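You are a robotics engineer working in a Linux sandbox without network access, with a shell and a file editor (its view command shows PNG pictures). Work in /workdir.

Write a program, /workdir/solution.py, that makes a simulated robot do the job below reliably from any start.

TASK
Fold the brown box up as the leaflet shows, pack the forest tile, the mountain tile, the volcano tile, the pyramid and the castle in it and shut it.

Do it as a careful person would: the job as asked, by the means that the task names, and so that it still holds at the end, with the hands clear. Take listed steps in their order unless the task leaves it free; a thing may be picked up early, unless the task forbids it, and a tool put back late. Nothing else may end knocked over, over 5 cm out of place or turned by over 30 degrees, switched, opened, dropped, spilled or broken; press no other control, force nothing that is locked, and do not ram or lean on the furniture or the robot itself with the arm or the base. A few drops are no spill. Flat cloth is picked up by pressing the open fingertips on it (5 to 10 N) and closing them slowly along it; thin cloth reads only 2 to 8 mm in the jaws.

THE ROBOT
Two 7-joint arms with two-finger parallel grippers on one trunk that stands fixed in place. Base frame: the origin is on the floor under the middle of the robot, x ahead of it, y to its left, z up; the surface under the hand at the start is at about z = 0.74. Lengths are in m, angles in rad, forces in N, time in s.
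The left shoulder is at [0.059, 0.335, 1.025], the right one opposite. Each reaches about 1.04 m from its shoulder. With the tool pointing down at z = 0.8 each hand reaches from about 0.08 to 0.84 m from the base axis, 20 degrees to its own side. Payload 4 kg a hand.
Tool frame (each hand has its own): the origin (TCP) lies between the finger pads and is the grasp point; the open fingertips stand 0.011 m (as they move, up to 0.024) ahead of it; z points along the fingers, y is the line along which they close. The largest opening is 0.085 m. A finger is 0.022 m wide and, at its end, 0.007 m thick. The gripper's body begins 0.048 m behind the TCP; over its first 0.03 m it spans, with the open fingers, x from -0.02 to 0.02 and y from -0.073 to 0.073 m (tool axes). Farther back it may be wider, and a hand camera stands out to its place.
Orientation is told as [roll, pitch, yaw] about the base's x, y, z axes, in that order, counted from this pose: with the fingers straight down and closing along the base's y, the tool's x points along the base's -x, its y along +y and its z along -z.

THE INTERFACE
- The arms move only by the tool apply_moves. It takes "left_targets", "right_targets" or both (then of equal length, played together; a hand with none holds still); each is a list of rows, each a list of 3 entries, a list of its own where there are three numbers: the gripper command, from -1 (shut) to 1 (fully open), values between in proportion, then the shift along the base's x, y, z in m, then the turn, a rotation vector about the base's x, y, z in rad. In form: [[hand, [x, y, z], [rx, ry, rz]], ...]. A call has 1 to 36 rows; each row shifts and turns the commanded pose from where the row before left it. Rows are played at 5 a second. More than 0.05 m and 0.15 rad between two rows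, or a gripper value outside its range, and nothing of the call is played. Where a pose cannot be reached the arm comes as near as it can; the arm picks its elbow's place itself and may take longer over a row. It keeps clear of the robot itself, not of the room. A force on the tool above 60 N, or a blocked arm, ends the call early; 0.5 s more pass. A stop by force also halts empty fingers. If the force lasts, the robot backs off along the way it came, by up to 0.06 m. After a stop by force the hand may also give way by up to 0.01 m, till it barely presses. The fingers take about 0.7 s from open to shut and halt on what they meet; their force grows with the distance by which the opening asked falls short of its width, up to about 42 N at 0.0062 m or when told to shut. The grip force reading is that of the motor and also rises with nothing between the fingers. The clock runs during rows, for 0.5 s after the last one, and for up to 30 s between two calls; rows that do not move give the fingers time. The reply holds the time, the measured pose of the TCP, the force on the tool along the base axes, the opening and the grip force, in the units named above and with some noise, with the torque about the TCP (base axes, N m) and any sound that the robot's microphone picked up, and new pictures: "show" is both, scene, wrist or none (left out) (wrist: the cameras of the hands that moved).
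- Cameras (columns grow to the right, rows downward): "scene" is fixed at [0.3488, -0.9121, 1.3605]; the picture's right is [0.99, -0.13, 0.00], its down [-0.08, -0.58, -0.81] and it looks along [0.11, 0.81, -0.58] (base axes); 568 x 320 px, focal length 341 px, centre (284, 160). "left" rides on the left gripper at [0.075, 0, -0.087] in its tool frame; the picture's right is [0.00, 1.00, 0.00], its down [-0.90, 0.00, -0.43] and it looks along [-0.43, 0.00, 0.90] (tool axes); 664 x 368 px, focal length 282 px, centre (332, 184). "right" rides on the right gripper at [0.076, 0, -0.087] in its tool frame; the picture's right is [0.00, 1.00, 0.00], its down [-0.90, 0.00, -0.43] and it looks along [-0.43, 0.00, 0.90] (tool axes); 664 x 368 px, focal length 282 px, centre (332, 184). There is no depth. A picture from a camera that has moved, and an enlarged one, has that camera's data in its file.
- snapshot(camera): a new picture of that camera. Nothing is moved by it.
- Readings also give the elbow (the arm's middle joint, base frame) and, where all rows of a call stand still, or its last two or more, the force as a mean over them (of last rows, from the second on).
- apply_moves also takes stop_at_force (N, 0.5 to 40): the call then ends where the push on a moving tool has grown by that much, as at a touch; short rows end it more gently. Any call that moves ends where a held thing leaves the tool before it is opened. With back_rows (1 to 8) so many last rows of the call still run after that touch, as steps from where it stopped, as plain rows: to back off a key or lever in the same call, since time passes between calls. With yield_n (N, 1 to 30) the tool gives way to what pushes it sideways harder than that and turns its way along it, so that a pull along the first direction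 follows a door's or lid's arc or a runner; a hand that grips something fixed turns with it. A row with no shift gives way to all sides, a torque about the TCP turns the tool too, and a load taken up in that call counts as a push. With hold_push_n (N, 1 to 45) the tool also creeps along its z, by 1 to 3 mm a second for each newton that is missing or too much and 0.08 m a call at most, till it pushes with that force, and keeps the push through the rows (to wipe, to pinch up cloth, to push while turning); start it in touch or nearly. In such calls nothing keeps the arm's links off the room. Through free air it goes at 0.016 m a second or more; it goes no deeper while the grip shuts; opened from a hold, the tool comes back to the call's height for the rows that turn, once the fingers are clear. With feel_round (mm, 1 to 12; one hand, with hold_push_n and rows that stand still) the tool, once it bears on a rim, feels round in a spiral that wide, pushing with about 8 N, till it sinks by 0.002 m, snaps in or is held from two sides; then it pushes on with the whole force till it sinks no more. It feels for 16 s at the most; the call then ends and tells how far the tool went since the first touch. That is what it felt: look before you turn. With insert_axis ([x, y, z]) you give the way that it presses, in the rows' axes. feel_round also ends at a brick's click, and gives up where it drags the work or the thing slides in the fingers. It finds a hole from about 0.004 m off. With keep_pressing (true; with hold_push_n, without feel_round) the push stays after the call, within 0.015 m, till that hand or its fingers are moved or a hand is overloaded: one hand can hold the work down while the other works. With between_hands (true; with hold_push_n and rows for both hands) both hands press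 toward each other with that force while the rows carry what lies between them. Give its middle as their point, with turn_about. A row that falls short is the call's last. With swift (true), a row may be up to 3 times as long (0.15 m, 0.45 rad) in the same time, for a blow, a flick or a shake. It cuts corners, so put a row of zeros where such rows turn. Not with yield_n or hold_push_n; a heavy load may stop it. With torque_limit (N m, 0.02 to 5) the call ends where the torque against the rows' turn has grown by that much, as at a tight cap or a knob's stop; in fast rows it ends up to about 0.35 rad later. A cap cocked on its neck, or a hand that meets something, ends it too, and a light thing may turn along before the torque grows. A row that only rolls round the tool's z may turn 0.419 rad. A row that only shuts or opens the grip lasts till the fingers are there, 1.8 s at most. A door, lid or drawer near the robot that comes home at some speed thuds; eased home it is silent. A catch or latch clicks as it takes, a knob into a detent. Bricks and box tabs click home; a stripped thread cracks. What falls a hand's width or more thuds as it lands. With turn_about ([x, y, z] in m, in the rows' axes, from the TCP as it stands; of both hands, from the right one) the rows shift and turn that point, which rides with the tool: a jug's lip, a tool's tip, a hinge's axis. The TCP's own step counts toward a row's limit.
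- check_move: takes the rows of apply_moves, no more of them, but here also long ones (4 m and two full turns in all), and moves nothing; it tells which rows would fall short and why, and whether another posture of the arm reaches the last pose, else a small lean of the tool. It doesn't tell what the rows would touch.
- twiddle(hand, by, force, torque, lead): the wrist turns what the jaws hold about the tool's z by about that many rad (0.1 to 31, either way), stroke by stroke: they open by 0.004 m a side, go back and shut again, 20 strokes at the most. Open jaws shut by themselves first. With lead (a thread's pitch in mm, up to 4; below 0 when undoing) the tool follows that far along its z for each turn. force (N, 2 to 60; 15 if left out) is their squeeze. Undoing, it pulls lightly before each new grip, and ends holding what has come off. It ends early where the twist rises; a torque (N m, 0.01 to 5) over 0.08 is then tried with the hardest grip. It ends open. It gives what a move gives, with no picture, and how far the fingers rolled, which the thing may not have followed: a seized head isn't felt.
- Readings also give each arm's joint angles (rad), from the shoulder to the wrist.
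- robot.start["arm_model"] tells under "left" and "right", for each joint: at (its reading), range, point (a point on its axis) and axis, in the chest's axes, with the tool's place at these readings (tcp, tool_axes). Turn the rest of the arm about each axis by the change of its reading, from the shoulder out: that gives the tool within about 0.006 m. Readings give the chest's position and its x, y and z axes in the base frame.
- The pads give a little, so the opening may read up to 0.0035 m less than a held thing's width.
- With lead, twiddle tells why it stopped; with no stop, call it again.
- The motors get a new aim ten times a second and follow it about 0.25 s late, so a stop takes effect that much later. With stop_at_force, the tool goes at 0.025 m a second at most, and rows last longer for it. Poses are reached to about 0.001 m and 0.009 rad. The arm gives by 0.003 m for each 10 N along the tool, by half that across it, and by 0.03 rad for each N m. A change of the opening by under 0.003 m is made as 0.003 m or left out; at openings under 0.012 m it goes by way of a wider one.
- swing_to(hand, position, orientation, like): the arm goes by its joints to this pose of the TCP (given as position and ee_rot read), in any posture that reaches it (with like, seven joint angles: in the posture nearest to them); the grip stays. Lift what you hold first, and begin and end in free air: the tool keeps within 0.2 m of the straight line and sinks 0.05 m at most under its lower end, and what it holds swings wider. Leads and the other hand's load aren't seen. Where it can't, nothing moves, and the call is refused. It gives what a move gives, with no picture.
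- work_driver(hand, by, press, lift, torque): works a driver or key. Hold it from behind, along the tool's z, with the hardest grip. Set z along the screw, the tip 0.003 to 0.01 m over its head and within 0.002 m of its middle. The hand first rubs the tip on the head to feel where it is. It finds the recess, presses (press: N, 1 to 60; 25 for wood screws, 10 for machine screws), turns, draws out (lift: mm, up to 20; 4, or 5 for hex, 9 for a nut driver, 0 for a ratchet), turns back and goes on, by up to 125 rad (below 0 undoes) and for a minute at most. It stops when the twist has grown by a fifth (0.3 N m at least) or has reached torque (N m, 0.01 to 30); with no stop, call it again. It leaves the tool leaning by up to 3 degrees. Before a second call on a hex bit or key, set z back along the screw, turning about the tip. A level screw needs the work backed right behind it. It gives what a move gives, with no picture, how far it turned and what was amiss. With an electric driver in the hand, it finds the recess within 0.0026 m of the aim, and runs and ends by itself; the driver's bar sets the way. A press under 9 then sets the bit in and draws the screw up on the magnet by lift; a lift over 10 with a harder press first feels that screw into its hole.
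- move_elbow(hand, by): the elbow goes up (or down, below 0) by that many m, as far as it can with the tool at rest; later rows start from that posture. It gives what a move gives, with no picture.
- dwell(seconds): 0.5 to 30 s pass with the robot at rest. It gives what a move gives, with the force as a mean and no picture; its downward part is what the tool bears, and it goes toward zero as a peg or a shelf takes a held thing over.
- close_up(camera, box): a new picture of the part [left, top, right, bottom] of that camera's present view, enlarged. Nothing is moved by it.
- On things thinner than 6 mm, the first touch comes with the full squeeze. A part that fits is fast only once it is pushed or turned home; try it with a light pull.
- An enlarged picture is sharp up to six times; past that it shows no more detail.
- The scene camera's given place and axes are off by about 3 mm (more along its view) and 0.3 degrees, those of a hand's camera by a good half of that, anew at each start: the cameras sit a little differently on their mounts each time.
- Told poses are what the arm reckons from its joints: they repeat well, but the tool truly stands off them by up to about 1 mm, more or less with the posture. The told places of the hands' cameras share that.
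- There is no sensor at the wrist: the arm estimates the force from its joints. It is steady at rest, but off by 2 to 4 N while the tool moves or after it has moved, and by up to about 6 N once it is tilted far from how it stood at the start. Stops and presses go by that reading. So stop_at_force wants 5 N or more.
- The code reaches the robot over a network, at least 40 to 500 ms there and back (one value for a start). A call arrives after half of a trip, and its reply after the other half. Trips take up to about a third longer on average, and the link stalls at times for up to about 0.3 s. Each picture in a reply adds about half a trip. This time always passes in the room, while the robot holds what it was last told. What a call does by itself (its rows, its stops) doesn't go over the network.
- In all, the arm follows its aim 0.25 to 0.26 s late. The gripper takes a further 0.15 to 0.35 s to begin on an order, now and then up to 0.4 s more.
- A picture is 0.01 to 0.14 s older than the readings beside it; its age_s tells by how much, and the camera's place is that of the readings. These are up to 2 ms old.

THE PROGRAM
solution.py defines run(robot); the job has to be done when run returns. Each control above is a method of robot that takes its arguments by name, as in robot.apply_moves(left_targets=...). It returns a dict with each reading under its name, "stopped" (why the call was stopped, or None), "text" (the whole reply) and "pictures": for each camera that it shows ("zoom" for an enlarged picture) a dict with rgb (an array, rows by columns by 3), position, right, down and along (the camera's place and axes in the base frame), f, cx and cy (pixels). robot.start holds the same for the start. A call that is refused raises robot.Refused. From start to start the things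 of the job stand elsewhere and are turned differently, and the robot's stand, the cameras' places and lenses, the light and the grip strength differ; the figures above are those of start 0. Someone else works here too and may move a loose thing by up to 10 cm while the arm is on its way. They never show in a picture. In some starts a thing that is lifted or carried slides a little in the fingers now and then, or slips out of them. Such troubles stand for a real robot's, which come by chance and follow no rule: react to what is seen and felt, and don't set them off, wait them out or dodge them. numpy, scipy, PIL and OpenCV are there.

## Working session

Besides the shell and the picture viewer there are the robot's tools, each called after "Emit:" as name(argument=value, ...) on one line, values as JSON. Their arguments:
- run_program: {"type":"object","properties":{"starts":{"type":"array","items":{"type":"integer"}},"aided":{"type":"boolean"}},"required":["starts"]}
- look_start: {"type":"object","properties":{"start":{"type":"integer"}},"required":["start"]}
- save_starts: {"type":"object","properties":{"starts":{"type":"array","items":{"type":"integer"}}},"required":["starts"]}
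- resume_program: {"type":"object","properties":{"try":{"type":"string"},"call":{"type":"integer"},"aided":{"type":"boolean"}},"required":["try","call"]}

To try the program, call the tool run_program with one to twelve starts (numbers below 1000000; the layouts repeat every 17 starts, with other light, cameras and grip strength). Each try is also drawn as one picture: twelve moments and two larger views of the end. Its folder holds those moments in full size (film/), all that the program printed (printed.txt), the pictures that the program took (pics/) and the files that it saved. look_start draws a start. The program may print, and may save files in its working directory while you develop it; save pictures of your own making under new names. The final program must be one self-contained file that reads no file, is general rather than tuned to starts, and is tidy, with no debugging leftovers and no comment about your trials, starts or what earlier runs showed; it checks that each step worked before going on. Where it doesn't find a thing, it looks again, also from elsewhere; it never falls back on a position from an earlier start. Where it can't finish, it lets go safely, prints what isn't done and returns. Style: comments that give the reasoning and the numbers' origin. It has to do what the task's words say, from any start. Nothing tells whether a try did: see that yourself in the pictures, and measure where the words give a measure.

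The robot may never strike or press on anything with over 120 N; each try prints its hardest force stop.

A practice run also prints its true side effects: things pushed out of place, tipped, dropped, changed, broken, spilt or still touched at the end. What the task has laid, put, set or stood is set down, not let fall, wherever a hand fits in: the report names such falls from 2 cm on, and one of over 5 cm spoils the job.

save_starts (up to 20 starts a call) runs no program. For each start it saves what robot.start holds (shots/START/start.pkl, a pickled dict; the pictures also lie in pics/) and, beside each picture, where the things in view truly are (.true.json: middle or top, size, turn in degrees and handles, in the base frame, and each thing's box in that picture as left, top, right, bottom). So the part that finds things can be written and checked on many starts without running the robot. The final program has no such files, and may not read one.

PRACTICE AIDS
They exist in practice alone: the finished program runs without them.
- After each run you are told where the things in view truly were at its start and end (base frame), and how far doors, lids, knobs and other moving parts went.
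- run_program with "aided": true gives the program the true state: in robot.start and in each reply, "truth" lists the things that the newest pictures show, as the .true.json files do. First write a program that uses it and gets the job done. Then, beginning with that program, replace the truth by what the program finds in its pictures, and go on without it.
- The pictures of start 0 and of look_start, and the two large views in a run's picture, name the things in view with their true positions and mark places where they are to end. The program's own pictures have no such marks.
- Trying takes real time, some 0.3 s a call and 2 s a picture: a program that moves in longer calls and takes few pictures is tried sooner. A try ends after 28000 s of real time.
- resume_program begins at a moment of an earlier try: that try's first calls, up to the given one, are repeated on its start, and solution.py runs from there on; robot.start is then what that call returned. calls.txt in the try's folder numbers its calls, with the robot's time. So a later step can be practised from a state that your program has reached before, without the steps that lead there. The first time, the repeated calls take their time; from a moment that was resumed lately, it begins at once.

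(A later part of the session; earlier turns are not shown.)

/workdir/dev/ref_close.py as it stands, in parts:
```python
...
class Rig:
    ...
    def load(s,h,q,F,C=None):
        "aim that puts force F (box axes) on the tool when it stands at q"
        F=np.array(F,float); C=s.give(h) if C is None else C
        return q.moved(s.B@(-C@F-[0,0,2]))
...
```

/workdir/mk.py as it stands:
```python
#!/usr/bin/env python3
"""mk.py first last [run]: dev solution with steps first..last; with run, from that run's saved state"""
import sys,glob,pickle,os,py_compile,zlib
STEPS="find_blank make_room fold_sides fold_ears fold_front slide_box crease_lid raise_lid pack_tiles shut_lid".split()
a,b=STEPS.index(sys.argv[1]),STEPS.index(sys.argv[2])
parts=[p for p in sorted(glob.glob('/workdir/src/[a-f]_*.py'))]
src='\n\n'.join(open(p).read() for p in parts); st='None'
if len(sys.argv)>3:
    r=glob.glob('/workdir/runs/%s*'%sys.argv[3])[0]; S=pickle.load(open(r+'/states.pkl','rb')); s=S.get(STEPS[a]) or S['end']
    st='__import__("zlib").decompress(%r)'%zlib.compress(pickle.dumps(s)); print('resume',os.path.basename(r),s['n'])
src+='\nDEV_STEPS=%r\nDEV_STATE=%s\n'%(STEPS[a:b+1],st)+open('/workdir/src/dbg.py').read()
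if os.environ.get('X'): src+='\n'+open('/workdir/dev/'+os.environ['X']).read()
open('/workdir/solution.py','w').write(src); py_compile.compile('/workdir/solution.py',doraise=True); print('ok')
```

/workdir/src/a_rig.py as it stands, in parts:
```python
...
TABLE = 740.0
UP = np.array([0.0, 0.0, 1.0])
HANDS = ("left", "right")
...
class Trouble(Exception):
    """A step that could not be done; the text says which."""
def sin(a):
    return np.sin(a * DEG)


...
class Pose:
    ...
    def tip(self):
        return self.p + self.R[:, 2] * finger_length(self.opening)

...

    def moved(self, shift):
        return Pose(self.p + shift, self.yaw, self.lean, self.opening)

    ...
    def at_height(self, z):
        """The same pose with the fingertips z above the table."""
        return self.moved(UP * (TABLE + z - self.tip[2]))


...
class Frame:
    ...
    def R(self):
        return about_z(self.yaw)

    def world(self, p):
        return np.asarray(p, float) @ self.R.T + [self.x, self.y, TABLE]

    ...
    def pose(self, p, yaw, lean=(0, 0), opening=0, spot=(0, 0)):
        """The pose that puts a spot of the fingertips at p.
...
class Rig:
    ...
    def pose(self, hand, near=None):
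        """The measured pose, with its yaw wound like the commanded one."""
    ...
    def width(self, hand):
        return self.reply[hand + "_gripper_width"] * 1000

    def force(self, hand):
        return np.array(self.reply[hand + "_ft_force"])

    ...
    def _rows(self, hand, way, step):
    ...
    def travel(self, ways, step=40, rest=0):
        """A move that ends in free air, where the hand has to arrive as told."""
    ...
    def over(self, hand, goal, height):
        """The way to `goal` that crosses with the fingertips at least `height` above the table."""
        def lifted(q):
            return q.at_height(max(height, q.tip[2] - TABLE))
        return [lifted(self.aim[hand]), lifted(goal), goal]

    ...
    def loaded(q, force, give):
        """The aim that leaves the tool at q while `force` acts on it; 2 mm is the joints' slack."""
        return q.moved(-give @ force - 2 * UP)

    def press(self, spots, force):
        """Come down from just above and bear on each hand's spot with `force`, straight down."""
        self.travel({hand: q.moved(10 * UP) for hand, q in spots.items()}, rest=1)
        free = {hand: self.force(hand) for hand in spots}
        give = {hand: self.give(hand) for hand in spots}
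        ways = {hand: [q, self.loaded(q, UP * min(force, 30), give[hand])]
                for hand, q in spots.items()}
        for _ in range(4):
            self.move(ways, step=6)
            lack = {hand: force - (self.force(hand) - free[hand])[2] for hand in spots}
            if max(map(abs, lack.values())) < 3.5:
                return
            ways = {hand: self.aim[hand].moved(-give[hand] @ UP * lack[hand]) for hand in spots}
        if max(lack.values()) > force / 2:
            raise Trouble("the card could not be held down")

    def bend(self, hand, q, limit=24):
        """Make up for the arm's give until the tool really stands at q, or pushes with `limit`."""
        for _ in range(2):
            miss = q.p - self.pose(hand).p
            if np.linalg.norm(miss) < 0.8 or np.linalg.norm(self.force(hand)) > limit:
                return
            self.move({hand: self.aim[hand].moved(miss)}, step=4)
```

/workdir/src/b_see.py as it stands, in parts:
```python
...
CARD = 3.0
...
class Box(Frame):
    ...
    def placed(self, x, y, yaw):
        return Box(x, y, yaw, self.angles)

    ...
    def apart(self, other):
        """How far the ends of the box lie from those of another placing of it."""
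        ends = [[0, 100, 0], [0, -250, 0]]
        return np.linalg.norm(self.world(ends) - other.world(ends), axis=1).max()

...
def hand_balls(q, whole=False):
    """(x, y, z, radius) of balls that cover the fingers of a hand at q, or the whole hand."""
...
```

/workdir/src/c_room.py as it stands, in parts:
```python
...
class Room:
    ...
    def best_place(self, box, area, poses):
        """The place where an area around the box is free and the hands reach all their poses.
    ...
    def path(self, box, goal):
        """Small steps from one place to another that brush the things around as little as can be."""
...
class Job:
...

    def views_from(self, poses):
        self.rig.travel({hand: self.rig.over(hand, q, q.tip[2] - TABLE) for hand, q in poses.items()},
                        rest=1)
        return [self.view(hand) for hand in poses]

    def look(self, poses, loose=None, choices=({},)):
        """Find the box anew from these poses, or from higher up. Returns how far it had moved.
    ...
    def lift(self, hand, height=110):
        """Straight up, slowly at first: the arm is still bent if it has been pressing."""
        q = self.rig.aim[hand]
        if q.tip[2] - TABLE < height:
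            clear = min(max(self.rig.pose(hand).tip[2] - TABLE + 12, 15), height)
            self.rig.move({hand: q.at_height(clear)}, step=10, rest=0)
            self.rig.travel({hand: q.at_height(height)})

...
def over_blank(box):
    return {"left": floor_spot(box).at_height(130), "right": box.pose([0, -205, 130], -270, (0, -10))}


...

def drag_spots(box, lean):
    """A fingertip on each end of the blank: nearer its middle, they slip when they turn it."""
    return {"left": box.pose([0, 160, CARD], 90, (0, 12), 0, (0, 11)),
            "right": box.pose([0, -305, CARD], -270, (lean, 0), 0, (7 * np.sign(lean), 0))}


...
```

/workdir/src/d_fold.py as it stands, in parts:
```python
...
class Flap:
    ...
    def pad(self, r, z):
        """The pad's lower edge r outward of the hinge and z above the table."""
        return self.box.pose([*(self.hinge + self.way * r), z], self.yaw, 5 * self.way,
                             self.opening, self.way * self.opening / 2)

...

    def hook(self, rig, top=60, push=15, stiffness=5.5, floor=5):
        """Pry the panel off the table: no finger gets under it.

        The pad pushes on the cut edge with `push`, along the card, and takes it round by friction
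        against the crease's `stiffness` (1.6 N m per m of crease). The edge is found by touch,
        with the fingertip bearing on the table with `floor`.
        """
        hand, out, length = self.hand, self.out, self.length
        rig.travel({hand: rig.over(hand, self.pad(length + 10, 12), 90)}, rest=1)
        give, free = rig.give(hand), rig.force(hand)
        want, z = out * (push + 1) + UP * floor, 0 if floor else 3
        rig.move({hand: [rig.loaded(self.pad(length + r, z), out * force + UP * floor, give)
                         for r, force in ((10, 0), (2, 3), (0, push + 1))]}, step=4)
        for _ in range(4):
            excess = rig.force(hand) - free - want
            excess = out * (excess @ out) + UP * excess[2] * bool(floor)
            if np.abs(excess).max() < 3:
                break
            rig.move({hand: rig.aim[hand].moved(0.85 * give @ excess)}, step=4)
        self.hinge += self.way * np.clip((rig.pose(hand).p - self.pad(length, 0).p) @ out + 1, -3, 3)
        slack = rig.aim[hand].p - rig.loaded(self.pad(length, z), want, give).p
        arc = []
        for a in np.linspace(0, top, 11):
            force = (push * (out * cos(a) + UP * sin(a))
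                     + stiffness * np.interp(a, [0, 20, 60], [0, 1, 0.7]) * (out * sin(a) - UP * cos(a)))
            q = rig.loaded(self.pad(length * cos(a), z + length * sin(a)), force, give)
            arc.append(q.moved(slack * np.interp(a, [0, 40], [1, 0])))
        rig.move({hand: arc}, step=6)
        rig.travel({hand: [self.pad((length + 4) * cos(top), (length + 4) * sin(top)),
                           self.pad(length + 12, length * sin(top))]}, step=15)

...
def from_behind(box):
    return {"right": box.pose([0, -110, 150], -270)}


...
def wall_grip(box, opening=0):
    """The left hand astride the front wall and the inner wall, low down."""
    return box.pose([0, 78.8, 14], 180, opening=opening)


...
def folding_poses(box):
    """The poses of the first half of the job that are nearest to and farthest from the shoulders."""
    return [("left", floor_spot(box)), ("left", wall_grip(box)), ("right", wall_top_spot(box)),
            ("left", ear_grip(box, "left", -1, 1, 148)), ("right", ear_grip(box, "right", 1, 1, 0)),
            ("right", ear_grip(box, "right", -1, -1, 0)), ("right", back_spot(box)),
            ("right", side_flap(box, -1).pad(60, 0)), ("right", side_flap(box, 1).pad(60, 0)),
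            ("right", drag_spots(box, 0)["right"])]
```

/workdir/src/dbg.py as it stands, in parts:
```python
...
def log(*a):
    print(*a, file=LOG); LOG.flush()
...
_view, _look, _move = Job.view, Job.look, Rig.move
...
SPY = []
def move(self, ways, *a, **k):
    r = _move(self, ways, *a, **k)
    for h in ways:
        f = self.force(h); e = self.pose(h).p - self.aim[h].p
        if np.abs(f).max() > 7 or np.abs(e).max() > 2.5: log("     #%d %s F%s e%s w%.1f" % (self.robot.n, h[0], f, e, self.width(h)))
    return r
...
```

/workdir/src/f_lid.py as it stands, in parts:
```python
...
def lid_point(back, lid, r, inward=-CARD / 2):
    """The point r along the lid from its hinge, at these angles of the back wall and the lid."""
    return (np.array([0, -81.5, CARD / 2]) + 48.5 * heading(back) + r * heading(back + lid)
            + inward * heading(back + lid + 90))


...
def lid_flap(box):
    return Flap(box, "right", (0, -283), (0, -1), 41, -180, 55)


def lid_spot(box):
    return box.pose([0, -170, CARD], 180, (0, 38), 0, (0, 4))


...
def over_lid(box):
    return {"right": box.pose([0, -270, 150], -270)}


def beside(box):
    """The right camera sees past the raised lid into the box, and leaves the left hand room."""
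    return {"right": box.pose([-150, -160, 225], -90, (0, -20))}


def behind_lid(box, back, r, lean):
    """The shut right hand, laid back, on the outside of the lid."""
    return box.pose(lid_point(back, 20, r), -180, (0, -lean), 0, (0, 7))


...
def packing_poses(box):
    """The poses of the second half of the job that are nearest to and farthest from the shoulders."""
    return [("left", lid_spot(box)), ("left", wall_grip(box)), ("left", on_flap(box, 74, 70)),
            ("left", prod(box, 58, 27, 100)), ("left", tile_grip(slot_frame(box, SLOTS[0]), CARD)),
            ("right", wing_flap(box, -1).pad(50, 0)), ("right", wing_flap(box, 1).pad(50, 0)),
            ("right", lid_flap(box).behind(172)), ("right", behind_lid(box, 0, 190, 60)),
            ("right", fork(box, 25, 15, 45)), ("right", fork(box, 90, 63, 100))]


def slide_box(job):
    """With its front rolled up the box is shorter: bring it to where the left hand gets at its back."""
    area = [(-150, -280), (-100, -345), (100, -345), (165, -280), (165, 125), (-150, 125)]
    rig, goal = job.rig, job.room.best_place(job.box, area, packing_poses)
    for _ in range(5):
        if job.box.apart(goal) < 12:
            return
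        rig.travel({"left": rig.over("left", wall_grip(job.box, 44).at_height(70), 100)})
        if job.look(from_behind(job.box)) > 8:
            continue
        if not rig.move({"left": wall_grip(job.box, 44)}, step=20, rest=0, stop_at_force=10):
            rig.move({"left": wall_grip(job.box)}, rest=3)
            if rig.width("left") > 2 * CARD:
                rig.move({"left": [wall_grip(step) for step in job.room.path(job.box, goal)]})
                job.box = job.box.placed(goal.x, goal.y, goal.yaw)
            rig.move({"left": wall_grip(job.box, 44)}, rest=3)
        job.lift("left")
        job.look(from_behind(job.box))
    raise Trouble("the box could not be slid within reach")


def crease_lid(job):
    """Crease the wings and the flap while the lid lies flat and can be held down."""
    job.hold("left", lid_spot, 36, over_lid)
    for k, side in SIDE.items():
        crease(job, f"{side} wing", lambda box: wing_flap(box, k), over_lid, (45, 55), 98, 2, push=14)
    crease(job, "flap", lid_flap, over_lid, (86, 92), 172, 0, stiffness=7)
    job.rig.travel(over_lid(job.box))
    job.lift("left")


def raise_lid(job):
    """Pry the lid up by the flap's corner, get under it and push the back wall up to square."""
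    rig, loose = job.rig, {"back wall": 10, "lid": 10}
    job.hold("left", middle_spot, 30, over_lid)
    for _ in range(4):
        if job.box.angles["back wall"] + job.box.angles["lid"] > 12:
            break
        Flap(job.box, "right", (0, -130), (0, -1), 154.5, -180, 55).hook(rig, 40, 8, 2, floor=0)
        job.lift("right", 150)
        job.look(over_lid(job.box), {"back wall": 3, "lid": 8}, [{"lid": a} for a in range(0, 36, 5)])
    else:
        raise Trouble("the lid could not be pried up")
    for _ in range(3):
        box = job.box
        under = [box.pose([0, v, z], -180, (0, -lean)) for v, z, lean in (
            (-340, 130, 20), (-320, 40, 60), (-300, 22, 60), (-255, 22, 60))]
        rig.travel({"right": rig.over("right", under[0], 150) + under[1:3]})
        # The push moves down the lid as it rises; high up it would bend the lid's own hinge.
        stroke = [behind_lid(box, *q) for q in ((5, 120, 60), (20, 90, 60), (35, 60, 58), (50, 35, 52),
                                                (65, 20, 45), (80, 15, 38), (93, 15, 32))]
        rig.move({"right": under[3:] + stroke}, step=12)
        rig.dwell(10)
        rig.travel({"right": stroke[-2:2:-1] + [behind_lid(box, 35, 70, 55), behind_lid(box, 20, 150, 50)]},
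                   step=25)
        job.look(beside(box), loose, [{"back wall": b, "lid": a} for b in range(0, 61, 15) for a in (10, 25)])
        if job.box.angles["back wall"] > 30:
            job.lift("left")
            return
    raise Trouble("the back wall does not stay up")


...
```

```bash
cd /workdir && grep -n -A3 "def pushpt" dev/ref_close.py runs/048*/solution.py; tail -12 runs/048*/solution.py; cat runs/048*/printed.txt | cut -c1-220 | head -20; python3 - <<'E'
import pickle
S=pickle.load(open('/workdir/runs/054_start47/states.pkl','rb')); print({k:v['n'] for k,v in S.items()})
E
tail -3 runs/054_start47/calls.txt | cut -c1-200
```

```text
dev/ref_close.py:247:def pushpt(s,b,l,r=130,lam=None):
dev/ref_close.py-248-    t=b+l; lam=np.interp(t,[10,90,180],[60,25,15]); v,z=lidpt(b,l,r,-1.5)
dev/ref_close.py-249-    return s.P([0,v,z],-180,(0,-lam),0,(0,7,0))
dev/ref_close.py-250-def fork(s,b,l,al,psi,k=-1,a=30,r=112,w=None,rel=None):
--
runs/048_start0/solution.py:247:def pushpt(s,b,l,r=130,lam=None):
runs/048_start0/solution.py-248-    t=b+l; lam=np.interp(t,[10,90,180],[60,25,15]); v,z=lidpt(b,l,r,-1.5)
runs/048_start0/solution.py-249-    return s.P([0,v,z],-180,(0,-lam),0,(0,7,0))
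runs/048_start0/solution.py-250-def fork(s,b,l,al,psi,k=-1,a=30,r=112,w=None,rel=None):
def prod(s,b,l,al,r=108,d=27):
    return s.P(np.r_[-(92+1.5/sn(al)+d*cs(al)),lidpt(b,l,r,d*sn(al))],0,(-18,22),0,(11,7,0))
def run(robot):
    s=Rig(robot); sync(s)
    H=lambda z: s.P([0,0,z],90,(0,20),0,(0,9,0))
    s.go(left=H(100)); s.press('left',H(3),30)
    back_up(s)
    s.go(right=s.P([40,-330,150],-180,(0,-30),0))
    s.go(left=[H(15),H(130)],step=20); sync(s)
    for n,sl in zip(TILES,SLOTS): tile(s,n,sl)
    s.go(left=s.P([0,20,120],90,(0,15),85),show='both'); s.ang()
    for n in TILES: print(n,s.B.T@(np.array(s.T[n]['centre'])-s.o)*1000,s.T[n]['yaw'],s.T[n]['tilt'])
396s press | l [ 0.1 -8.5  6.2] e[ 5.2 -5.6 22.8] F[ 0.9  3.1 31.7] w0
   df [-2.3  1.6 29.6]
[-2.1 -6.   3.5]   ANG back bw=90 fw=89 iw=95 lbe=90 lid=15 ls=89 rbe=90 rs=89 wt=84 ([0.464, -0.165, 0.741], 180.0, 0)
   ANG rest bw=46 fw=89 iw=95 lbe=86 lf=92 lid=22 ls=89 rbe=86 rfe=90 rs=89 wt=84 ([0.464, -0.165, 0.741], -180.0, 0)
429s forest tile | l [-156.1  250.7   10.4] e[-0.2 -0.2 -0.1] F[1.7 0.2 0.7] w47
  STOP stopped in row 12 (left hand): the held thing left the tool; the commanded pose is now the measured one
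434s down | l [ 37.2 -46.5   5. ] e[0.2 0.2 0.6] F[1.6 0.6 3.9] w0
445s mountain tile | l [-73.2 270.4  10.7] e[-0.2  0.6  0.2] F[-0.4  2.   2.2] w47
450s down | l [-37.8 -46.3   7.9] e[-0.8 -0.2  0.4] F[3.5 2.  5. ] w47
460s volcano tile | l [  9.7 288.2   9.5] e[-0.3  0.3 -1. ] F[2.9 1.  0.6] w47
465s down | l [ 2.2 -8.6 25.6] e[ 2.  -4.2 18.1] F[-0.6  2.3 25. ] w47
477s pyramid | l [-134.3  338.     9.7] e[-0.3  0.1 -0.8] F[ 2.  -0.9  0.9] w47
482s down | l [38.5 36.3 17.7] e[ 1.6 -1.3 10.2] F[-1.   4.4 17.4] w47
492s castle | l [-45.8 357.4   9.3] e[ 0.2  0.5 -1.2] F[1.8 0.2 1.3] w47
497s down | l [-35.1  35.2  17.2] e[ 1.6 -2.4  9.7] F[-1.2  5.7 18.6] w47
   ANG  bw=45 fw=89 iw=95 lbe=86 ls=89 rbe=86 rfe=90 rs=89 wt=84 ([0.464, -0.164, 0.741], 180.0, 0)
forest tile [ 0.  8. 13.] -154.0 0
mountain tile [-40. -47.  13.] -150.0 0
volcano tile [  9. -25.  24.] -154.0 29
pyramid [40. 37. 20.] -150.0 15
{'find_blank': 0, 'make_room': 13, 'fold_sides': 22, 'fold_ears': 60, 'fold_front': 122, 'end': 150}
148 365.9 s apply_moves
149 367.6 s apply_moves
150 368.1 s snapshot
```

```bash
cd /workdir && python3 - <<'E'
def sub(path, old, new, count=1):
    s=open(path).read(); assert s.count(old)>=1,(path,old); open(path,'w').write(s.replace(old,new,count))
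p='src/f_lid.py'
sub(p,'''def behind_lid(box, back, r, lean):
    """The shut right hand, laid back, on the outside of the lid."""
    return box.pose(lid_point(back, 20, r), -180, (0, -lean), 0, (0, 7))
''','''def under_lid(box):
    """The way of the shut right hand, laid far back, down behind the pried-up lid and under it."""
    return [box.pose([0, v, z], -180, (0, -lean))
            for v, z, lean in ((-340, 130, 20), (-320, 40, 60), (-300, 22, 60), (-255, 22, 60))]


def behind_lid(box, back, r):
    """The same hand on the outside of the lid, standing up as the back wall does."""
    lean = np.interp(back, [-10, 70, 160], [60, 25, 15])
    return box.pose(lid_point(back, 20, r), -180, (0, -lean), 0, (0, 7))
''')
sub(p,'("right", behind_lid(box, 0, 190, 60))','("right", under_lid(box)[1])')
sub(p,'''        under = [box.pose([0, v, z], -180, (0, -lean)) for v, z, lean in (
            (-340, 130, 20), (-320, 40, 60), (-300, 22, 60), (-255, 22, 60))]
''','''        under = under_lid(box)
''')
sub(p,'''        stroke = [behind_lid(box, *q) for q in ((5, 120, 60), (20, 90, 60), (35, 60, 58), (50, 35, 52),
                                                (65, 20, 45), (80, 15, 38), (93, 15, 32))]
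''','''        stroke = [behind_lid(box, back, r) for back, r in (
            (5, 120), (20, 90), (35, 60), (50, 35), (65, 20), (80, 15), (93, 15))]
''')
sub(p,'''stroke[-2:2:-1] + [behind_lid(box, 35, 70, 55), behind_lid(box, 20, 150, 50)]},
                   step=25)''','''stroke[-2:2:-1] + [behind_lid(box, 35, 70), behind_lid(box, 20, 150)]}, step=25)''')
E
./mk.py slide_box shut_lid 054_start47
```

```text
resume 054_start47 150
ok
```

Emit:
resume_program(try="054_start47", call=150, aided=true)

```text
start 47: the program ran to its end; ended at 393 s after 14 calls; force stops 0; side effects: none; picture: runs/055_start47/film.png
truly, at the start (base frame, m): brown box middle [0.548, -0.238, 0.741], turned 178.0 degrees; forest tile middle [0.51, 0.067, 0.756], turned 163.0 degrees; brown box inside top [0.548, -0.24, 0.743], turned 178.0 degrees; mountain tile middle [0.591, 0.041, 0.756], turned 163.0 degrees; volcano tile middle [0.672, 0.016, 0.756], turned 163.0 degrees; pyramid middle [0.572, 0.131, 0.756], turned 163.0 degrees; castle middle [0.657, 0.104, 0.756], turned 163.0 degrees; tile board middle [0.603, 0.08, 0.743], turned -107.0 degrees; brown box right front ear middle [0.431, -0.127, 0.741], turned to -0.0 degrees (shut 90.0, open 0.0); brown box right side middle [0.427, -0.234, 0.741], turned to 0.0 degrees (shut 90.0, open 0.0); brown box front wall middle [0.552, -0.132, 0.741], turned to -0.0 degrees (shut 90.0, open 0.0); brown box wall top middle [0.553, -0.104, 0.741], turned to -0.0 degrees (shut 90.0, open 0.0); brown box right back ear middle [0.424, -0.34, 0.741], turned to 0.0 degrees (shut 90.0, open 0.0); brown box inner wall middle [0.553, -0.077, 0.741], turned to -0.0 degrees (shut 90.0, open 0.0); brown box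 back wall middle [0.545, -0.345, 0.741], turned to -0.0 degrees (shut 90.0, open 0.0); flannel middle [0.776, 0.3, 0.756], its own corners [[0.892, 0.35, 0.741], [0.828, 0.267, 0.741], [0.698, 0.231, 0.741], [0.702, 0.381, 0.741]], 33% lying open
truly, at the end (base frame, m): brown box middle [0.55, -0.154, 0.741], turned 180.0 degrees; forest tile middle [0.51, 0.067, 0.756], turned 163.0 degrees; brown box inside top [0.55, -0.155, 0.743], turned 180.0 degrees; mountain tile middle [0.591, 0.041, 0.756], turned 163.0 degrees; volcano tile middle [0.672, 0.016, 0.756], turned 163.0 degrees; pyramid middle [0.572, 0.131, 0.756], turned 163.0 degrees; castle middle [0.657, 0.104, 0.756], turned 163.0 degrees; brown box left back ear middle [0.62, -0.234, 0.767], turned to 85.8 degrees (shut 90.0, open 0.0); brown box back wall middle [0.55, -0.26, 0.741], turned to 0.0 degrees (shut 90.0, open 0.0); brown box right back ear middle [0.481, -0.234, 0.767], turned to 85.8 degrees (shut 90.0, open 0.0); brown box lid middle [0.55, -0.361, 0.741], turned to -0.0 degrees (shut 90.0, open 0.0); brown box left side middle [0.647, -0.154, 0.766], turned to 88.9 degrees (shut 90.0, open 0.0); brown box right side middle [0.453, -0.154, 0.766], turned to 88.9 degrees (shut 90.0, open 0.0); brown box left lid wing middle [0.661, -0.364, 0.742], turned to 0.1 degrees (shut 90.0, open 0.0); brown box right lid wing middle [0.439, -0.364, 0.742], turned to 0.1 degrees (shut 90.0, open 0.0); brown box wall top middle [0.55, -0.075, 0.791], turned to 80.7 degrees (shut 90.0, open 0.0)
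truly, parts that move: brown box right front ear turns from 90 (shut) to 0 (open) degrees: -0 at the start, -23.9 to 148.1 on the way, 89.6 at the end; brown box right side turns from 90 (shut) to 0 (open) degrees: 0 at the start, 0 to 144.7 on the way, 88.9 at the end; brown box front wall turns from 90 (shut) to 0 (open) degrees: -0 at the start, -0.1 to 90.6 on the way, 89.5 at the end; brown box wall top turns from 90 (shut) to 0 (open) degrees: -0 at the start, -0 to 82.6 on the way, 80.7 at the end; brown box right back ear turns from 90 (shut) to 0 (open) degrees: 0 at the start, -23.9 to 148.1 on the way, 85.8 at the end; brown box inner wall turns from 90 (shut) to 0 (open) degrees: -0 at the start, -0 to 118 on the way, 98.4 at the end; brown box back wall turns from 90 (shut) to 0 (open) degrees: -0 at the start, -0.1 to 0.3 on the way, 0 at the end; brown box left side turns from 90 (shut) to 0 (open) degrees: 0 at the start, 0 to 143.2 on the way, 88.9 at the end
FAILED in crease_lid #164 Trouble('a hand did not get where it was sent')
```

```bash
cd /workdir && cat runs/055*/log.txt | cut -c1-260
```

```text
== slide_box #150 t=368
  look #153 [ 541.2 -227.7   -0.8] err [-0.8  1.3  0.2] fw 89/90 wt 85/83 iw 95/96 fs 90/89 ffe 86/90 fbe 86/86 ns 90/89 nfe 86/90 nbe 86/86
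  look #161 [ 550.2 -152.6   -0.5] err [ 0.2  1.4 -0.5] fw 89/90 wt 85/81 iw 95/98 fs 90/89 ffe 86/90 fbe 86/86 ns 90/89 nfe 86/90 nbe 86/86
== crease_lid #161 t=388
   #162 left hand out of reach, approached as far as the arm can: row 7 (row 7: the arm would meet the other arm; short by 0.022 m and 0.07 rad)
     #162 l F[-10.6  33.3  -2.7] e[ 8.  40.7 23.4] w0.0
   #163 left hand out of reach, approached as far as the arm can: row 1 (row 1: the arm would meet the other arm; short by 0.024 m and 0.017 rad)
     #163 l F[-11.7  34.1  -3. ] e[ 8.  41.2 23.7] w0.0
   #164 left hand out of reach, approached as far as the arm can: row 1 (row 1: the arm would meet the other arm; short by 0.024 m and 0.017 rad)
     #164 l F[-11.8  34.3  -3.1] e[ 8.3 41.4 23.8] w0.0
Traceback (most recent call last):
  File "solution.py", line 1566, in run
    step(job)
    ~~~~^^^^^
  File "solution.py", line 1361, in crease_lid
    job.hold("left", lid_spot, 36, over_lid)
    ~~~~~~~~^^^^^^^^^^^^^^^^^^^^^^^^^^^^^^^^
  File "solution.py", line 723, in hold
    rig.travel({hand: rig.over(hand, spot(self.box).at_height(75), 100)})
    ~~~~~~~~~~^^^^^^^^^^^^^^^^^^^^^^^^^^^^^^^^^^^^^^^^^^^^^^^^^^^^^^^^^^^
  File "solution.py", line 222, in travel
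    raise Trouble("a hand did not get where it was sent")
<run_path>.Trouble: a hand did not get where it was sent

FAILED in crease_lid #164 Trouble('a hand did not get where it was sent')
```

```bash
cd /workdir && python3 - <<'E'
def sub(path, old, new, count=1):
    s=open(path).read(); assert s.count(old)>=1,(path,old); open(path,'w').write(s.replace(old,new,count))
p='src/c_room.py'
sub(p,'''    def views_from(self, poses):
        self.rig.travel({hand: self.rig.over(hand, q, q.tip[2] - TABLE) for hand, q in poses.items()},
                        rest=1)
        return''','''    def stand(self, poses):
        """Bring the hands to these poses, crossing no lower than they are to end."""
        rig = self.rig
        ways = {hand: rig.over(hand, q, q.tip[2] - TABLE) for hand, q in poses.items()
                if not q.same(rig.aim[hand])}
        if ways:
            rig.travel(ways, rest=1)

    def views_from(self, poses):
        self.stand(poses)
        return''')
sub(p,'''        for _ in range(4):
            rig.travel({hand: rig.over(hand, spot(self.box).at_height(75), 100)})
''','''        for _ in range(4):
            self.stand(watch(self.box))
            rig.travel({hand: rig.over(hand, spot(self.box).at_height(75), 100)})
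''')
sub('src/a_rig.py','''    def moved(self, shift):''','''    def same(self, other):
        return (np.linalg.norm(self.p - other.p) < 3 and np.linalg.norm(self.R - other.R) < 0.02
                and self.opening == other.opening)

    def moved(self, shift):''')
p='src/f_lid.py'
s=open(p).read()
a=s.index('def slide_box'); b=s.index('def crease_lid')
s=s[:a]+'''def slide_box(job):
    """With its front rolled up the box is shorter: bring it to where the left hand gets at its back."""
    def grip(box, opening=0):
        # By the wall's top: lower down, the pinch would squeeze the inner wall up in its slots.
        return wall_grip(box, opening).at_height(41)

    area = [(-150, -280), (-100, -345), (100, -345), (165, -280), (165, 125), (-150, 125)]
    rig, goal = job.rig, job.room.best_place(job.box, area, packing_poses)
    for _ in range(5):
        if job.box.apart(goal) < 12:
            return
        rig.travel({"left": rig.over("left", grip(job.box, 44).at_height(70), 100)})
        if job.look(from_behind(job.box)) > 8:
            continue
        if not rig.move({"left": grip(job.box, 44)}, step=20, rest=0, stop_at_force=10):
            rig.move({"left": grip(job.box)}, rest=3)
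            if rig.width("left") > 2 * CARD:
                rig.move({"left": [grip(step) for step in job.room.path(job.box, goal)]})
                job.box = job.box.placed(goal.x, goal.y, goal.yaw)
            rig.move({"left": grip(job.box, 44)}, rest=3)
        job.lift("left")
        job.look(from_behind(job.box))
    raise Trouble("the box could not be slid within reach")


'''+s[b:]
open(p,'w').write(s)
p='src/dbg.py'
sub(p,'''def move(self, ways, *a, **k):
    r = _move(self, ways, *a, **k)
''','''def tight(q, elbow=None):
    b = hand_balls(q); b[:, 3] -= 4
    e = [(0, 0, z, 38 if z > -150 else 46) for z in range(-85, -320, -25)] + [(x, y, -100, 18) for x in (50, 75) for y in (-28, 0, 28)]
    e = np.array(e, float); e[:, :3] = q.p + e[:, :3] @ q.R.T
    f = np.zeros((0, 4)) if elbow is None else np.c_[np.linspace(q.wrist, np.array(elbow) * 1000, 10), np.full(10, 47)]
    return np.vstack([b, e, f])
def gap(a, b): return (np.linalg.norm(a[:, None, :3] - b[:, :3], axis=-1) - a[:, None, 3] - b[:, 3]).min()
def move(self, ways, *a, **k):
    plan = {h: self._rows(h, ways[h], 15) if h in ways else [self.pose(h)] for h in HANDS}
    gaps = [gap(*[tight(plan[h][min(i, len(plan[h]) - 1)]) for h in HANDS]) for i in range(max(map(len, plan.values())))]
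    r = _move(self, ways, *a, **k)
    g2 = gap(*[tight(self.pose(h), self.reply[h + "_elbow"]) for h in HANDS])
    if min(min(gaps), g2) < 12: log("     #%d GAP %.0f (row %d/%d) end %.0f" % (self.robot.n, min(gaps), np.argmin(gaps), len(gaps), g2))
''')
E
./mk.py slide_box shut_lid 054_start47
```

```text
resume 054_start47 150
ok
```

Emit:
resume_program(try="054_start47", call=150, aided=true)

```text
start 47: the program ran to its end; ended at 636 s after 115 calls; force stops 0; side effects: tile box is still touched; picture: runs/056_start47/film.png
truly, at the start (base frame, m): brown box middle [0.548, -0.238, 0.741], turned 178.0 degrees; forest tile middle [0.51, 0.067, 0.756], turned 163.0 degrees; brown box inside top [0.548, -0.24, 0.743], turned 178.0 degrees; mountain tile middle [0.591, 0.041, 0.756], turned 163.0 degrees; volcano tile middle [0.672, 0.016, 0.756], turned 163.0 degrees; pyramid middle [0.572, 0.131, 0.756], turned 163.0 degrees; castle middle [0.657, 0.104, 0.756], turned 163.0 degrees; tile board middle [0.603, 0.08, 0.743], turned -107.0 degrees; brown box right front ear middle [0.431, -0.127, 0.741], turned to -0.0 degrees (shut 90.0, open 0.0); brown box right side middle [0.427, -0.234, 0.741], turned to 0.0 degrees (shut 90.0, open 0.0); brown box front wall middle [0.552, -0.132, 0.741], turned to -0.0 degrees (shut 90.0, open 0.0); brown box wall top middle [0.553, -0.104, 0.741], turned to -0.0 degrees (shut 90.0, open 0.0); brown box right back ear middle [0.424, -0.34, 0.741], turned to 0.0 degrees (shut 90.0, open 0.0); brown box inner wall middle [0.553, -0.077, 0.741], turned to -0.0 degrees (shut 90.0, open 0.0); brown box back wall middle [0.545, -0.345, 0.741], turned to -0.0 degrees (shut 90.0, open 0.0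); flannel middle [0.776, 0.3, 0.756], its own corners [[0.892, 0.35, 0.741], [0.828, 0.267, 0.741], [0.698, 0.231, 0.741], [0.702, 0.381, 0.741]], 33% lying open
truly, at the end (base frame, m): brown box middle [0.545, -0.148, 0.741], turned 180.0 degrees; forest tile middle [0.51, 0.067, 0.756], turned 163.0 degrees; brown box inside top [0.545, -0.15, 0.743], turned 180.0 degrees; mountain tile middle [0.591, 0.041, 0.756], turned 163.0 degrees; volcano tile middle [0.672, 0.016, 0.756], turned 163.0 degrees; pyramid middle [0.572, 0.131, 0.756], turned 163.0 degrees; brown box inner wall middle [0.546, -0.074, 0.768], turned to 99.1 degrees (shut 90.0, open 0.0); brown box front wall middle [0.546, -0.067, 0.766], turned to 89.5 degrees (shut 90.0, open 0.0); brown box wall top middle [0.546, -0.07, 0.791], turned to 79.9 degrees (shut 90.0, open 0.0); brown box left front ear middle [0.613, -0.07, 0.767], turned to 89.6 degrees (shut 90.0, open 0.0); brown box right side middle [0.448, -0.148, 0.766], turned to 88.7 degrees (shut 90.0, open 0.0); brown box left side middle [0.642, -0.149, 0.766], turned to 88.7 degrees (shut 90.0, open 0.0); brown box right back ear middle [0.475, -0.228, 0.767], turned to 85.6 degrees (shut 90.0, open 0.0); brown box left back ear middle [0.614, -0.229, 0.767], turned to 85.7 degrees (shut 90.0, open 0.0); brown box back wall middle [0.544, -0.255, 0.741], turned to 0.1 degrees (shut 90.0, open 0.0); brown box lid flap middle [0.543, -0.424, 0.781], turned to 101.8 degrees (shut 90.0, open 0.0)
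truly, parts that move: brown box right front ear turns from 90 (shut) to 0 (open) degrees: -0 at the start, -0 to -0 on the way, -0 at the end; brown box right side turns from 90 (shut) to 0 (open) degrees: 0 at the start, 0 to 88.9 on the way, 88.7 at the end; brown box front wall turns from 90 (shut) to 0 (open) degrees: -0 at the start, -0 to 89.7 on the way, 89.5 at the end; brown box wall top turns from 90 (shut) to 0 (open) degrees: -0 at the start, -0 to 82.6 on the way, 79.9 at the end; brown box right back ear turns from 90 (shut) to 0 (open) degrees: 0 at the start, 0 to 85.8 on the way, 85.6 at the end; brown box inner wall turns from 90 (shut) to 0 (open) degrees: -0 at the start, -0 to 99.1 on the way, 99.1 at the end; brown box back wall turns from 90 (shut) to 0 (open) degrees: -0 at the start, -0.2 to 0.1 on the way, 0.1 at the end; brown box left front ear turns from 90 (shut) to 0 (open) degrees: 89.6 at the start, 89.6 to 89.6 on the way, 89.6 at the end
FAILED in raise_lid #265 Trouble('the lid could not be pried up')
```

```bash
cd /workdir && cat > L <<'E'
#!/bin/bash
# L run [from-pattern]: the run's log without the settled hinges
f=$(ls -d /workdir/runs/$1* | tail -1)/log.txt
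sed -n "/${2:-==}/,\$p" $f | sed -E 's/ (fw|wt|iw|fs|ns|ffe|fbe|nfe|nbe) -?[0-9]+\/[-0-9?]+//g' | grep -v '^    *~\|^    [a-z]' | cut -c1-200
E
chmod +x L; ./L 056
```

```text
== slide_box #150 t=368
  look #153 [ 541.3 -227.6   -0.8] err [-0.7  1.4  0.2]
  look #161 [ 548.8 -153.7   -0.4] err [-0.2  1.3 -0.4]
== crease_lid #161 t=386
  look #164 [ 549.6 -154.8   -0.4] err [ 0.6  0.2 -0.4]
     #167 l F[-3.   1.2 23.8] e[ 6.5 -5.6 28.9] w0.0
   #168 stopped in row 3 (left hand): the arm was blocked (hand on something outside); the commanded pose is now the measured one
   #169 stopped in row 7 (left hand): the arm was blocked (hand on something outside); the commanded pose is now the measured one
     #170 l F[-4.5  0.  29.9] e[ 7.6 -7.5 33.1] w0.0
  look #171 [ 550.6 -155.5   -0.3] err [ 0.6 -0.5 -0.3] lid 3/0
     #173 r F[14.8  0.3  2. ] e[9.  0.7 7.7] w61.4
     #174 r F[13.7 -0.5  4.7] e[10.1  0.6  9.4] w61.4
     #175 r F[10.4 -1.   7.7] e[8.3 0.6 9.2] w61.4
     #179 r F[ 6.3  0.3 -1.8] e[1.7 1.  2.7] w60.3
     #180 r F[5.3 1.2 1.3] e[2.  1.3 3.7] w60.3
  look #184 [ 550.7 -155.9   -0.4] err [ 0.7  0.1 -0.4] fW 55/54
     #186 r F[-10.9  -0.1   6.8] e[-8.4  0.1  1.1] w61.4
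     #187 r F[-12.3   0.6   5.5] e[-10.3   0.3  -0.3] w62.2
     #188 r F[-11.2  -0.7   6.5] e[-7.6 -0.3  1. ] w61.4
     #193 r F[-4.7 -0.4  3.3] e[-1.5  0.4  2.5] w60.3
  look #197 [ 551.3 -155.8   -0.3] err [ 0.3  0.2 -0.3] fW 55/54 nW 55/54
     #199 r F[  0.9 -12.3   8.5] e[ 1.2 -9.7  5.2] w57.0
     #200 r F[  0.4 -13.9   7.2] e[  0.8 -11.6   4.2] w57.0
     #201 r F[  2.5 -10.8   8.3] e[ 2.4 -9.7  6.1] w57.0
     #204 GAP 3 (row 13/14) end 4
     #205 GAP 3 (row 0/1) end 2
     #206 GAP 4 (row 0/1) end 2
     #207 GAP 3 (row 0/11) end 95
  look #209 [ 551.4 -155.9   -0.3] err [ 0.4 -0.9 -0.3] flap 85/97 fW 55/54 nW 55/54
     #211 GAP 3 (row 13/14) end 3
     #211 r F[ 0.6 -0.4  7.4] e[-1.6  0.2  1.5] w55.5
     #212 GAP 4 (row 0/1) end 4
     #212 r F[-3.7 -1.8 10. ] e[-3.2 -0.9  2.6] w55.9
     #213 GAP 2 (row 0/1) end 3
     #213 r F[-5.7 -3.  12.7] e[-4.6 -1.6  3.4] w55.9
     #214 GAP 3 (row 0/11) end 96
  look #217 [ 551.3 -156.    -0.3] err [ 0.3  0.  -0.3] flap 124/102 fW 55/54 nW 55/54
== raise_lid #220 t=526
  look #222 [ 545.2 -148.7   -0.6] err [ 0.2 -0.7 -0.6] flap 124/? fW 55/? nW 55/?
  look #225 [ 545.3 -148.8   -0.6] err [ 0.3 -0.8 -0.6] flap 124/? fW 55/? nW 55/?
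     #228 l F[-3.8  0.7 29.8] e[ 5.3 -5.7 22.8] w0.0
  look #229 [ 545.3 -148.9   -0.6] err [ 0.3 -0.9 -0.6] flap 124/? fW 55/? nW 55/?
     #231 r F[ 1.2 -8.  -0.3] e[-0.7 -4.7  0.9] w55.5
     #232 r F[-0.3 -6.3  3.2] e[ 0.  -3.6  2.9] w55.5
  look #237 [ 545.4 -149.4   -0.6] err [ 0.4 -1.4 -0.6] lid 8/? flap 124/? fW 55/? nW 55/?
     #239 r F[ 1.8 -4.8  0. ] e[ 0.6 -3.8 -0.2] w55.5
     #240 r F[ 2.4 -8.4 -0.4] e[ 0.6 -5.9 -0.2] w55.9
     #241 r F[ 0.  -5.   2.7] e[ 0.8 -3.4  0.1] w55.9
  look #246 [ 546.  -149.2   -0.7] err [ 1.  -1.2 -0.7] lid 8/? flap 124/? fW 55/? nW 55/?
     #247 r F[0.5 0.8 1. ] e[ 0.7 -0.7 -2.7] w54.8
     #249 r F[ 0.8 -5.6  1.6] e[ 0.1 -3.8  0.5] w55.1
     #250 r F[-0.6 -8.7  1.3] e[ 0.1 -5.5  0.9] w55.9
     #251 r F[ 0.  -4.8  2.9] e[ 0.6 -3.2  1.5] w55.5
  look #256 [ 545.4 -149.    -0.7] err [ 0.4 -1.  -0.7] lid 6/? flap 124/? fW 55/? nW 55/?
     #258 r F[ 0.7 -6.3  2.7] e[ 0.4 -4.1 -0.2] w55.5
     #259 r F[ 0.9 -8.1  2.5] e[ 0.4 -5.7 -0.1] w55.9
     #260 r F[-0.2 -5.2  3.2] e[ 0.6 -3.9  0.4] w55.9
  look #265 [ 545.9 -149.    -0.9] err [ 0.9 -1.  -0.9] lid 6/? flap 124/? fW 55/? nW 55/?
Traceback (most recent call last):
  File "solution.py", line 1593, in run
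  File "solution.py", line 1396, in raise_lid
<run_path>.Trouble: the lid could not be pried up

FAILED in raise_lid #265 Trouble('the lid could not be pried up')
```

```bash
cd /workdir && python3 - <<'E'
def sub(path, old, new, count=1):
    s=open(path).read(); assert s.count(old)>=1,(path,old); open(path,'w').write(s.replace(old,new,count))
p='src/c_room.py'
s=open(p).read()
a=s.index('def drag_spots')
s=s[:a]+'''def tail_spot(box, lean=0):
    return box.pose([0, -305, CARD], -270, (lean, 0), 0, (7 * np.sign(lean), 0))


def drag(job, area, poses, head_spot):
    """Drag the card to where `area` is free and `poses` are in reach, a fingertip on each end."""
    rig, goal = job.rig, job.room.best_place(job.box, area, poses)
    for _ in range(6):
        if job.box.apart(goal) < 9:
            return
        if job.look(over_blank(job.box)) > 10:
            continue
        # Near its shoulder the right hand has to lean away from it.
        lean = np.interp(job.box.world([0, -305, 0])[0], [300, 420], [15, 0])
        path = [{"left": head_spot(box), "right": tail_spot(box, lean)}
                for box in [job.box] + job.room.path(job.box, goal)]
        rig.travel({hand: q.at_height(70) for hand, q in path[0].items()})
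        rig.press(path[0], 9)
        # The pads grip the card (0.6) better than the card the table (0.4), but bend the arms
        # back by 4 mm in doing so.
        ways = {}
        for hand in HANDS:
            way = [step[hand].moved(rig.aim[hand].p - path[0][hand].p) for step in path[1:]]
            ahead = way[-1].p - rig.aim[hand].p
            ways[hand] = way + [way[-1].moved(4 * ahead / max(np.linalg.norm(ahead), 4))]
        rig.move(ways)
        job.box = job.box.placed(goal.x, goal.y, goal.yaw)
        job.look(over_blank(job.box))
    if job.box.apart(goal) > 25:
        raise Trouble("the box could not be moved to a free place")
'''
open(p,'w').write(s)
p='src/d_fold.py'
sub(p,'("right", drag_spots(box, 0)["right"])]','''("right", tail_spot(box))]


def make_room(job):
    """Bring the blank to where the hands get all round it."""
    area = [(-158, -280), (-100, -345), (100, -345), (165, -280), (175, 140), (100, 212),
            (-100, 212), (-158, 140)]
    drag(job, area, folding_poses, lambda box: box.pose([0, 160, CARD], 90, (0, 12), 0, (0, 11)))''')
sub(p,'def hook(self, rig, top=60, push=15, stiffness=5.5, floor=5):','def hook(self, rig, top=60, push=15, stiffness=5.5):')
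sub(p,"with the fingertip bearing on the table with `floor`.","with the fingertip bearing on the table with 5 N.")
sub(p,'''        want, z = out * (push + 1) + UP * floor, 0 if floor else 3
        rig.move({hand: [rig.loaded(self.pad(length + r, z), out * force + UP * floor, give)''','''        want = out * (push + 1) + UP * 5
        rig.move({hand: [rig.loaded(self.pad(length + r, 0), out * force + UP * 5, give)''')
sub(p,' + UP * excess[2] * bool(floor)',' + UP * excess[2]')
sub(p,'self.pad(length, z), want','self.pad(length, 0), want')
sub(p,'z + length * sin(a)), force','length * sin(a)), force')
p='src/f_lid.py'
s=open(p).read()
a=s.index('def slide_box'); b=s.index('def crease_lid')
s=s[:a]+'''def slide_box(job):
    """With its front rolled up the box is shorter: bring it to where the left hand gets at its back."""
    area = [(-150, -280), (-100, -345), (100, -345), (165, -280), (165, 125), (-150, 125)]
    drag(job, area, packing_poses, middle_spot)


'''+s[b:]
open(p,'w').write(s)
sub(p,'(0, -1), 41, -180, 55)','(0, -1), 41, -180, 46)')
sub(p,'[0, -170, CARD], 180','[0, -163, CARD], 180')
sub(p,'''def beside(box):''','''def before_flap(box):
    """From behind, the raised flap would be seen against the lid, brown on brown."""
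    return {"right": box.pose([0, -235, 140], -90, opening=85)}


def beside(box):''')
sub(p,'''lid_flap, over_lid, (86, 92), 172, 0, stiffness=7)
    job.rig.travel(over_lid(job.box))
''','''lid_flap, before_flap, (84, 92), 168, 0, stiffness=7)
    job.stand(over_lid(job.box))
''')
sub(p,'lid_spot, 36,','lid_spot, 32,')
sub(p,'.hook(rig, 40, 8, 2, floor=0)','.hook(rig, 42, push=14, stiffness=2.5)')
p='src/a_rig.py'
s=open(p).read()
a=s.index('    def press('); b=s.index('    def bend(')
s=s[:a]+'''    def press(self, spots, force):
        """Come down from just above and bear on each hand's spot with `force`, straight down."""
        self.travel({hand: q.moved(10 * UP) for hand, q in spots.items()}, rest=1)
        free = {hand: self.force(hand) for hand in spots}
        give = {hand: self.give(hand) for hand in spots}
        # An arm that is bent by more than 33 mm counts as blocked, and is let off.
        most = {hand: 31 / np.linalg.norm(give[hand] @ UP) for hand in spots}
        load = {hand: min(force, 30, most[hand]) for hand in spots}
        ways = {hand: [q] for hand, q in spots.items()}
        for _ in range(4):
            self.move({hand: way + [self.loaded(spots[hand], UP * load[hand], give[hand])]
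                       for hand, way in ways.items()}, step=6)
            felt = {hand: (self.force(hand) - free[hand])[2] for hand in spots}
            more = {hand: min(force - felt[hand], most[hand] - load[hand]) for hand in spots}
            if max(map(abs, more.values())) < 3:
                break
            for hand in spots:
                ways[hand], load[hand] = [], load[hand] + more[hand]
        if min(felt.values()) < force / 2:
            raise Trouble("the card could not be held down")

'''+s[b:]
open(p,'w').write(s)
E
./mk.py slide_box shut_lid 054_start47
```

```text
resume 054_start47 150
ok
```

Emit:
resume_program(try="054_start47", call=150, aided=true)

```text
start 47: the program ran to its end; ended at 638 s after 119 calls; force stops 0; side effects: tile box is still touched; picture: runs/057_start47/film.png
truly, at the start (base frame, m): brown box middle [0.548, -0.238, 0.741], turned 178.0 degrees; forest tile middle [0.51, 0.067, 0.756], turned 163.0 degrees; brown box inside top [0.548, -0.24, 0.743], turned 178.0 degrees; mountain tile middle [0.591, 0.041, 0.756], turned 163.0 degrees; volcano tile middle [0.672, 0.016, 0.756], turned 163.0 degrees; pyramid middle [0.572, 0.131, 0.756], turned 163.0 degrees; castle middle [0.657, 0.104, 0.756], turned 163.0 degrees; tile board middle [0.603, 0.08, 0.743], turned -107.0 degrees; brown box right front ear middle [0.431, -0.127, 0.741], turned to -0.0 degrees (shut 90.0, open 0.0); brown box right side middle [0.427, -0.234, 0.741], turned to 0.0 degrees (shut 90.0, open 0.0); brown box front wall middle [0.552, -0.132, 0.741], turned to -0.0 degrees (shut 90.0, open 0.0); brown box wall top middle [0.553, -0.104, 0.741], turned to -0.0 degrees (shut 90.0, open 0.0); brown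 box right back ear middle [0.424, -0.34, 0.741], turned to 0.0 degrees (shut 90.0, open 0.0); brown box inner wall middle [0.553, -0.077, 0.741], turned to -0.0 degrees (shut 90.0, open 0.0); brown box back wall middle [0.545, -0.345, 0.741], turned to -0.0 degrees (shut 90.0, open 0.0); flannel middle [0.776, 0.3, 0.756], its own corners [[0.892, 0.35, 0.741], [0.828, 0.267, 0.741], [0.698, 0.231, 0.741], [0.702, 0.381, 0.741]], 33% lying open
truly, at the end (base frame, m): brown box middle [0.55, -0.092, 0.742], turned 179.0 degrees; forest tile middle [0.51, 0.068, 0.756], turned 163.0 degrees; pyramid middle [0.571, 0.133, 0.756], turned 163.0 degrees; brown box back wall middle [0.549, -0.199, 0.742], turned to -0.5 degrees (shut 90.0, open 0.0); brown box right back ear middle [0.48, -0.172, 0.767], turned to 85.6 degrees (shut 90.0, open 0.0); brown box left back ear middle [0.619, -0.173, 0.767], turned to 85.6 degrees (shut 90.0, open 0.0); brown box right side middle [0.453, -0.091, 0.766], turned to 88.8 degrees (shut 90.0, open 0.0); brown box left side middle [0.647, -0.093, 0.766], turned to 88.8 degrees (shut 90.0, open 0.0); brown box inner wall middle [0.551, -0.018, 0.767], turned to 97.1 degrees (shut 90.0, open 0.0); brown box wall top middle [0.551, -0.014, 0.791], turned to 82.0 degrees (shut 90.0, open 0.0); brown box front wall middle [0.551, -0.01, 0.766], turned to 89.5 degrees (shut 90.0, open 0.0); brown box lid flap middle [0.547, -0.372, 0.774], turned to 94.8 degrees (shut 90.0, open 0.0); brown box lid middle [0.548, -0.299, 0.748], turned to 5.3 degrees (shut 90.0, open 0.0); brown box right lid wing middle [0.444, -0.3, 0.763], turned to 53.0 degrees (shut 90.0, open 0.0); brown box left lid wing middle [0.651, -0.302, 0.763], turned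 to 53.4 degrees (shut 90.0, open 0.0); tile board middle [0.603, 0.082, 0.743], turned -107.0 degrees
truly, parts that move: brown box right front ear turns from 90 (shut) to 0 (open) degrees: -0 at the start, -0 to -0 on the way, -0 at the end; brown box right side turns from 90 (shut) to 0 (open) degrees: 0 at the start, 0 to 88.9 on the way, 88.8 at the end; brown box front wall turns from 90 (shut) to 0 (open) degrees: -0 at the start, -0 to 89.5 on the way, 89.5 at the end; brown box wall top turns from 90 (shut) to 0 (open) degrees: -0 at the start, -0 to 82.6 on the way, 82 at the end; brown box right back ear turns from 90 (shut) to 0 (open) degrees: 0 at the start, 0 to 85.8 on the way, 85.6 at the end; brown box inner wall turns from 90 (shut) to 0 (open) degrees: -0 at the start, -0 to 97.1 on the way, 97.1 at the end; brown box back wall turns from 90 (shut) to 0 (open) degrees: -0 at the start, -1.6 to 0.1 on the way, -0.5 at the end; brown box left front ear turns from 90 (shut) to 0 (open) degrees: 89.6 at the start, 89.6 to 89.6 on the way, 89.6 at the end
FAILED in raise_lid #269 Trouble('the lid could not be pried up')
```

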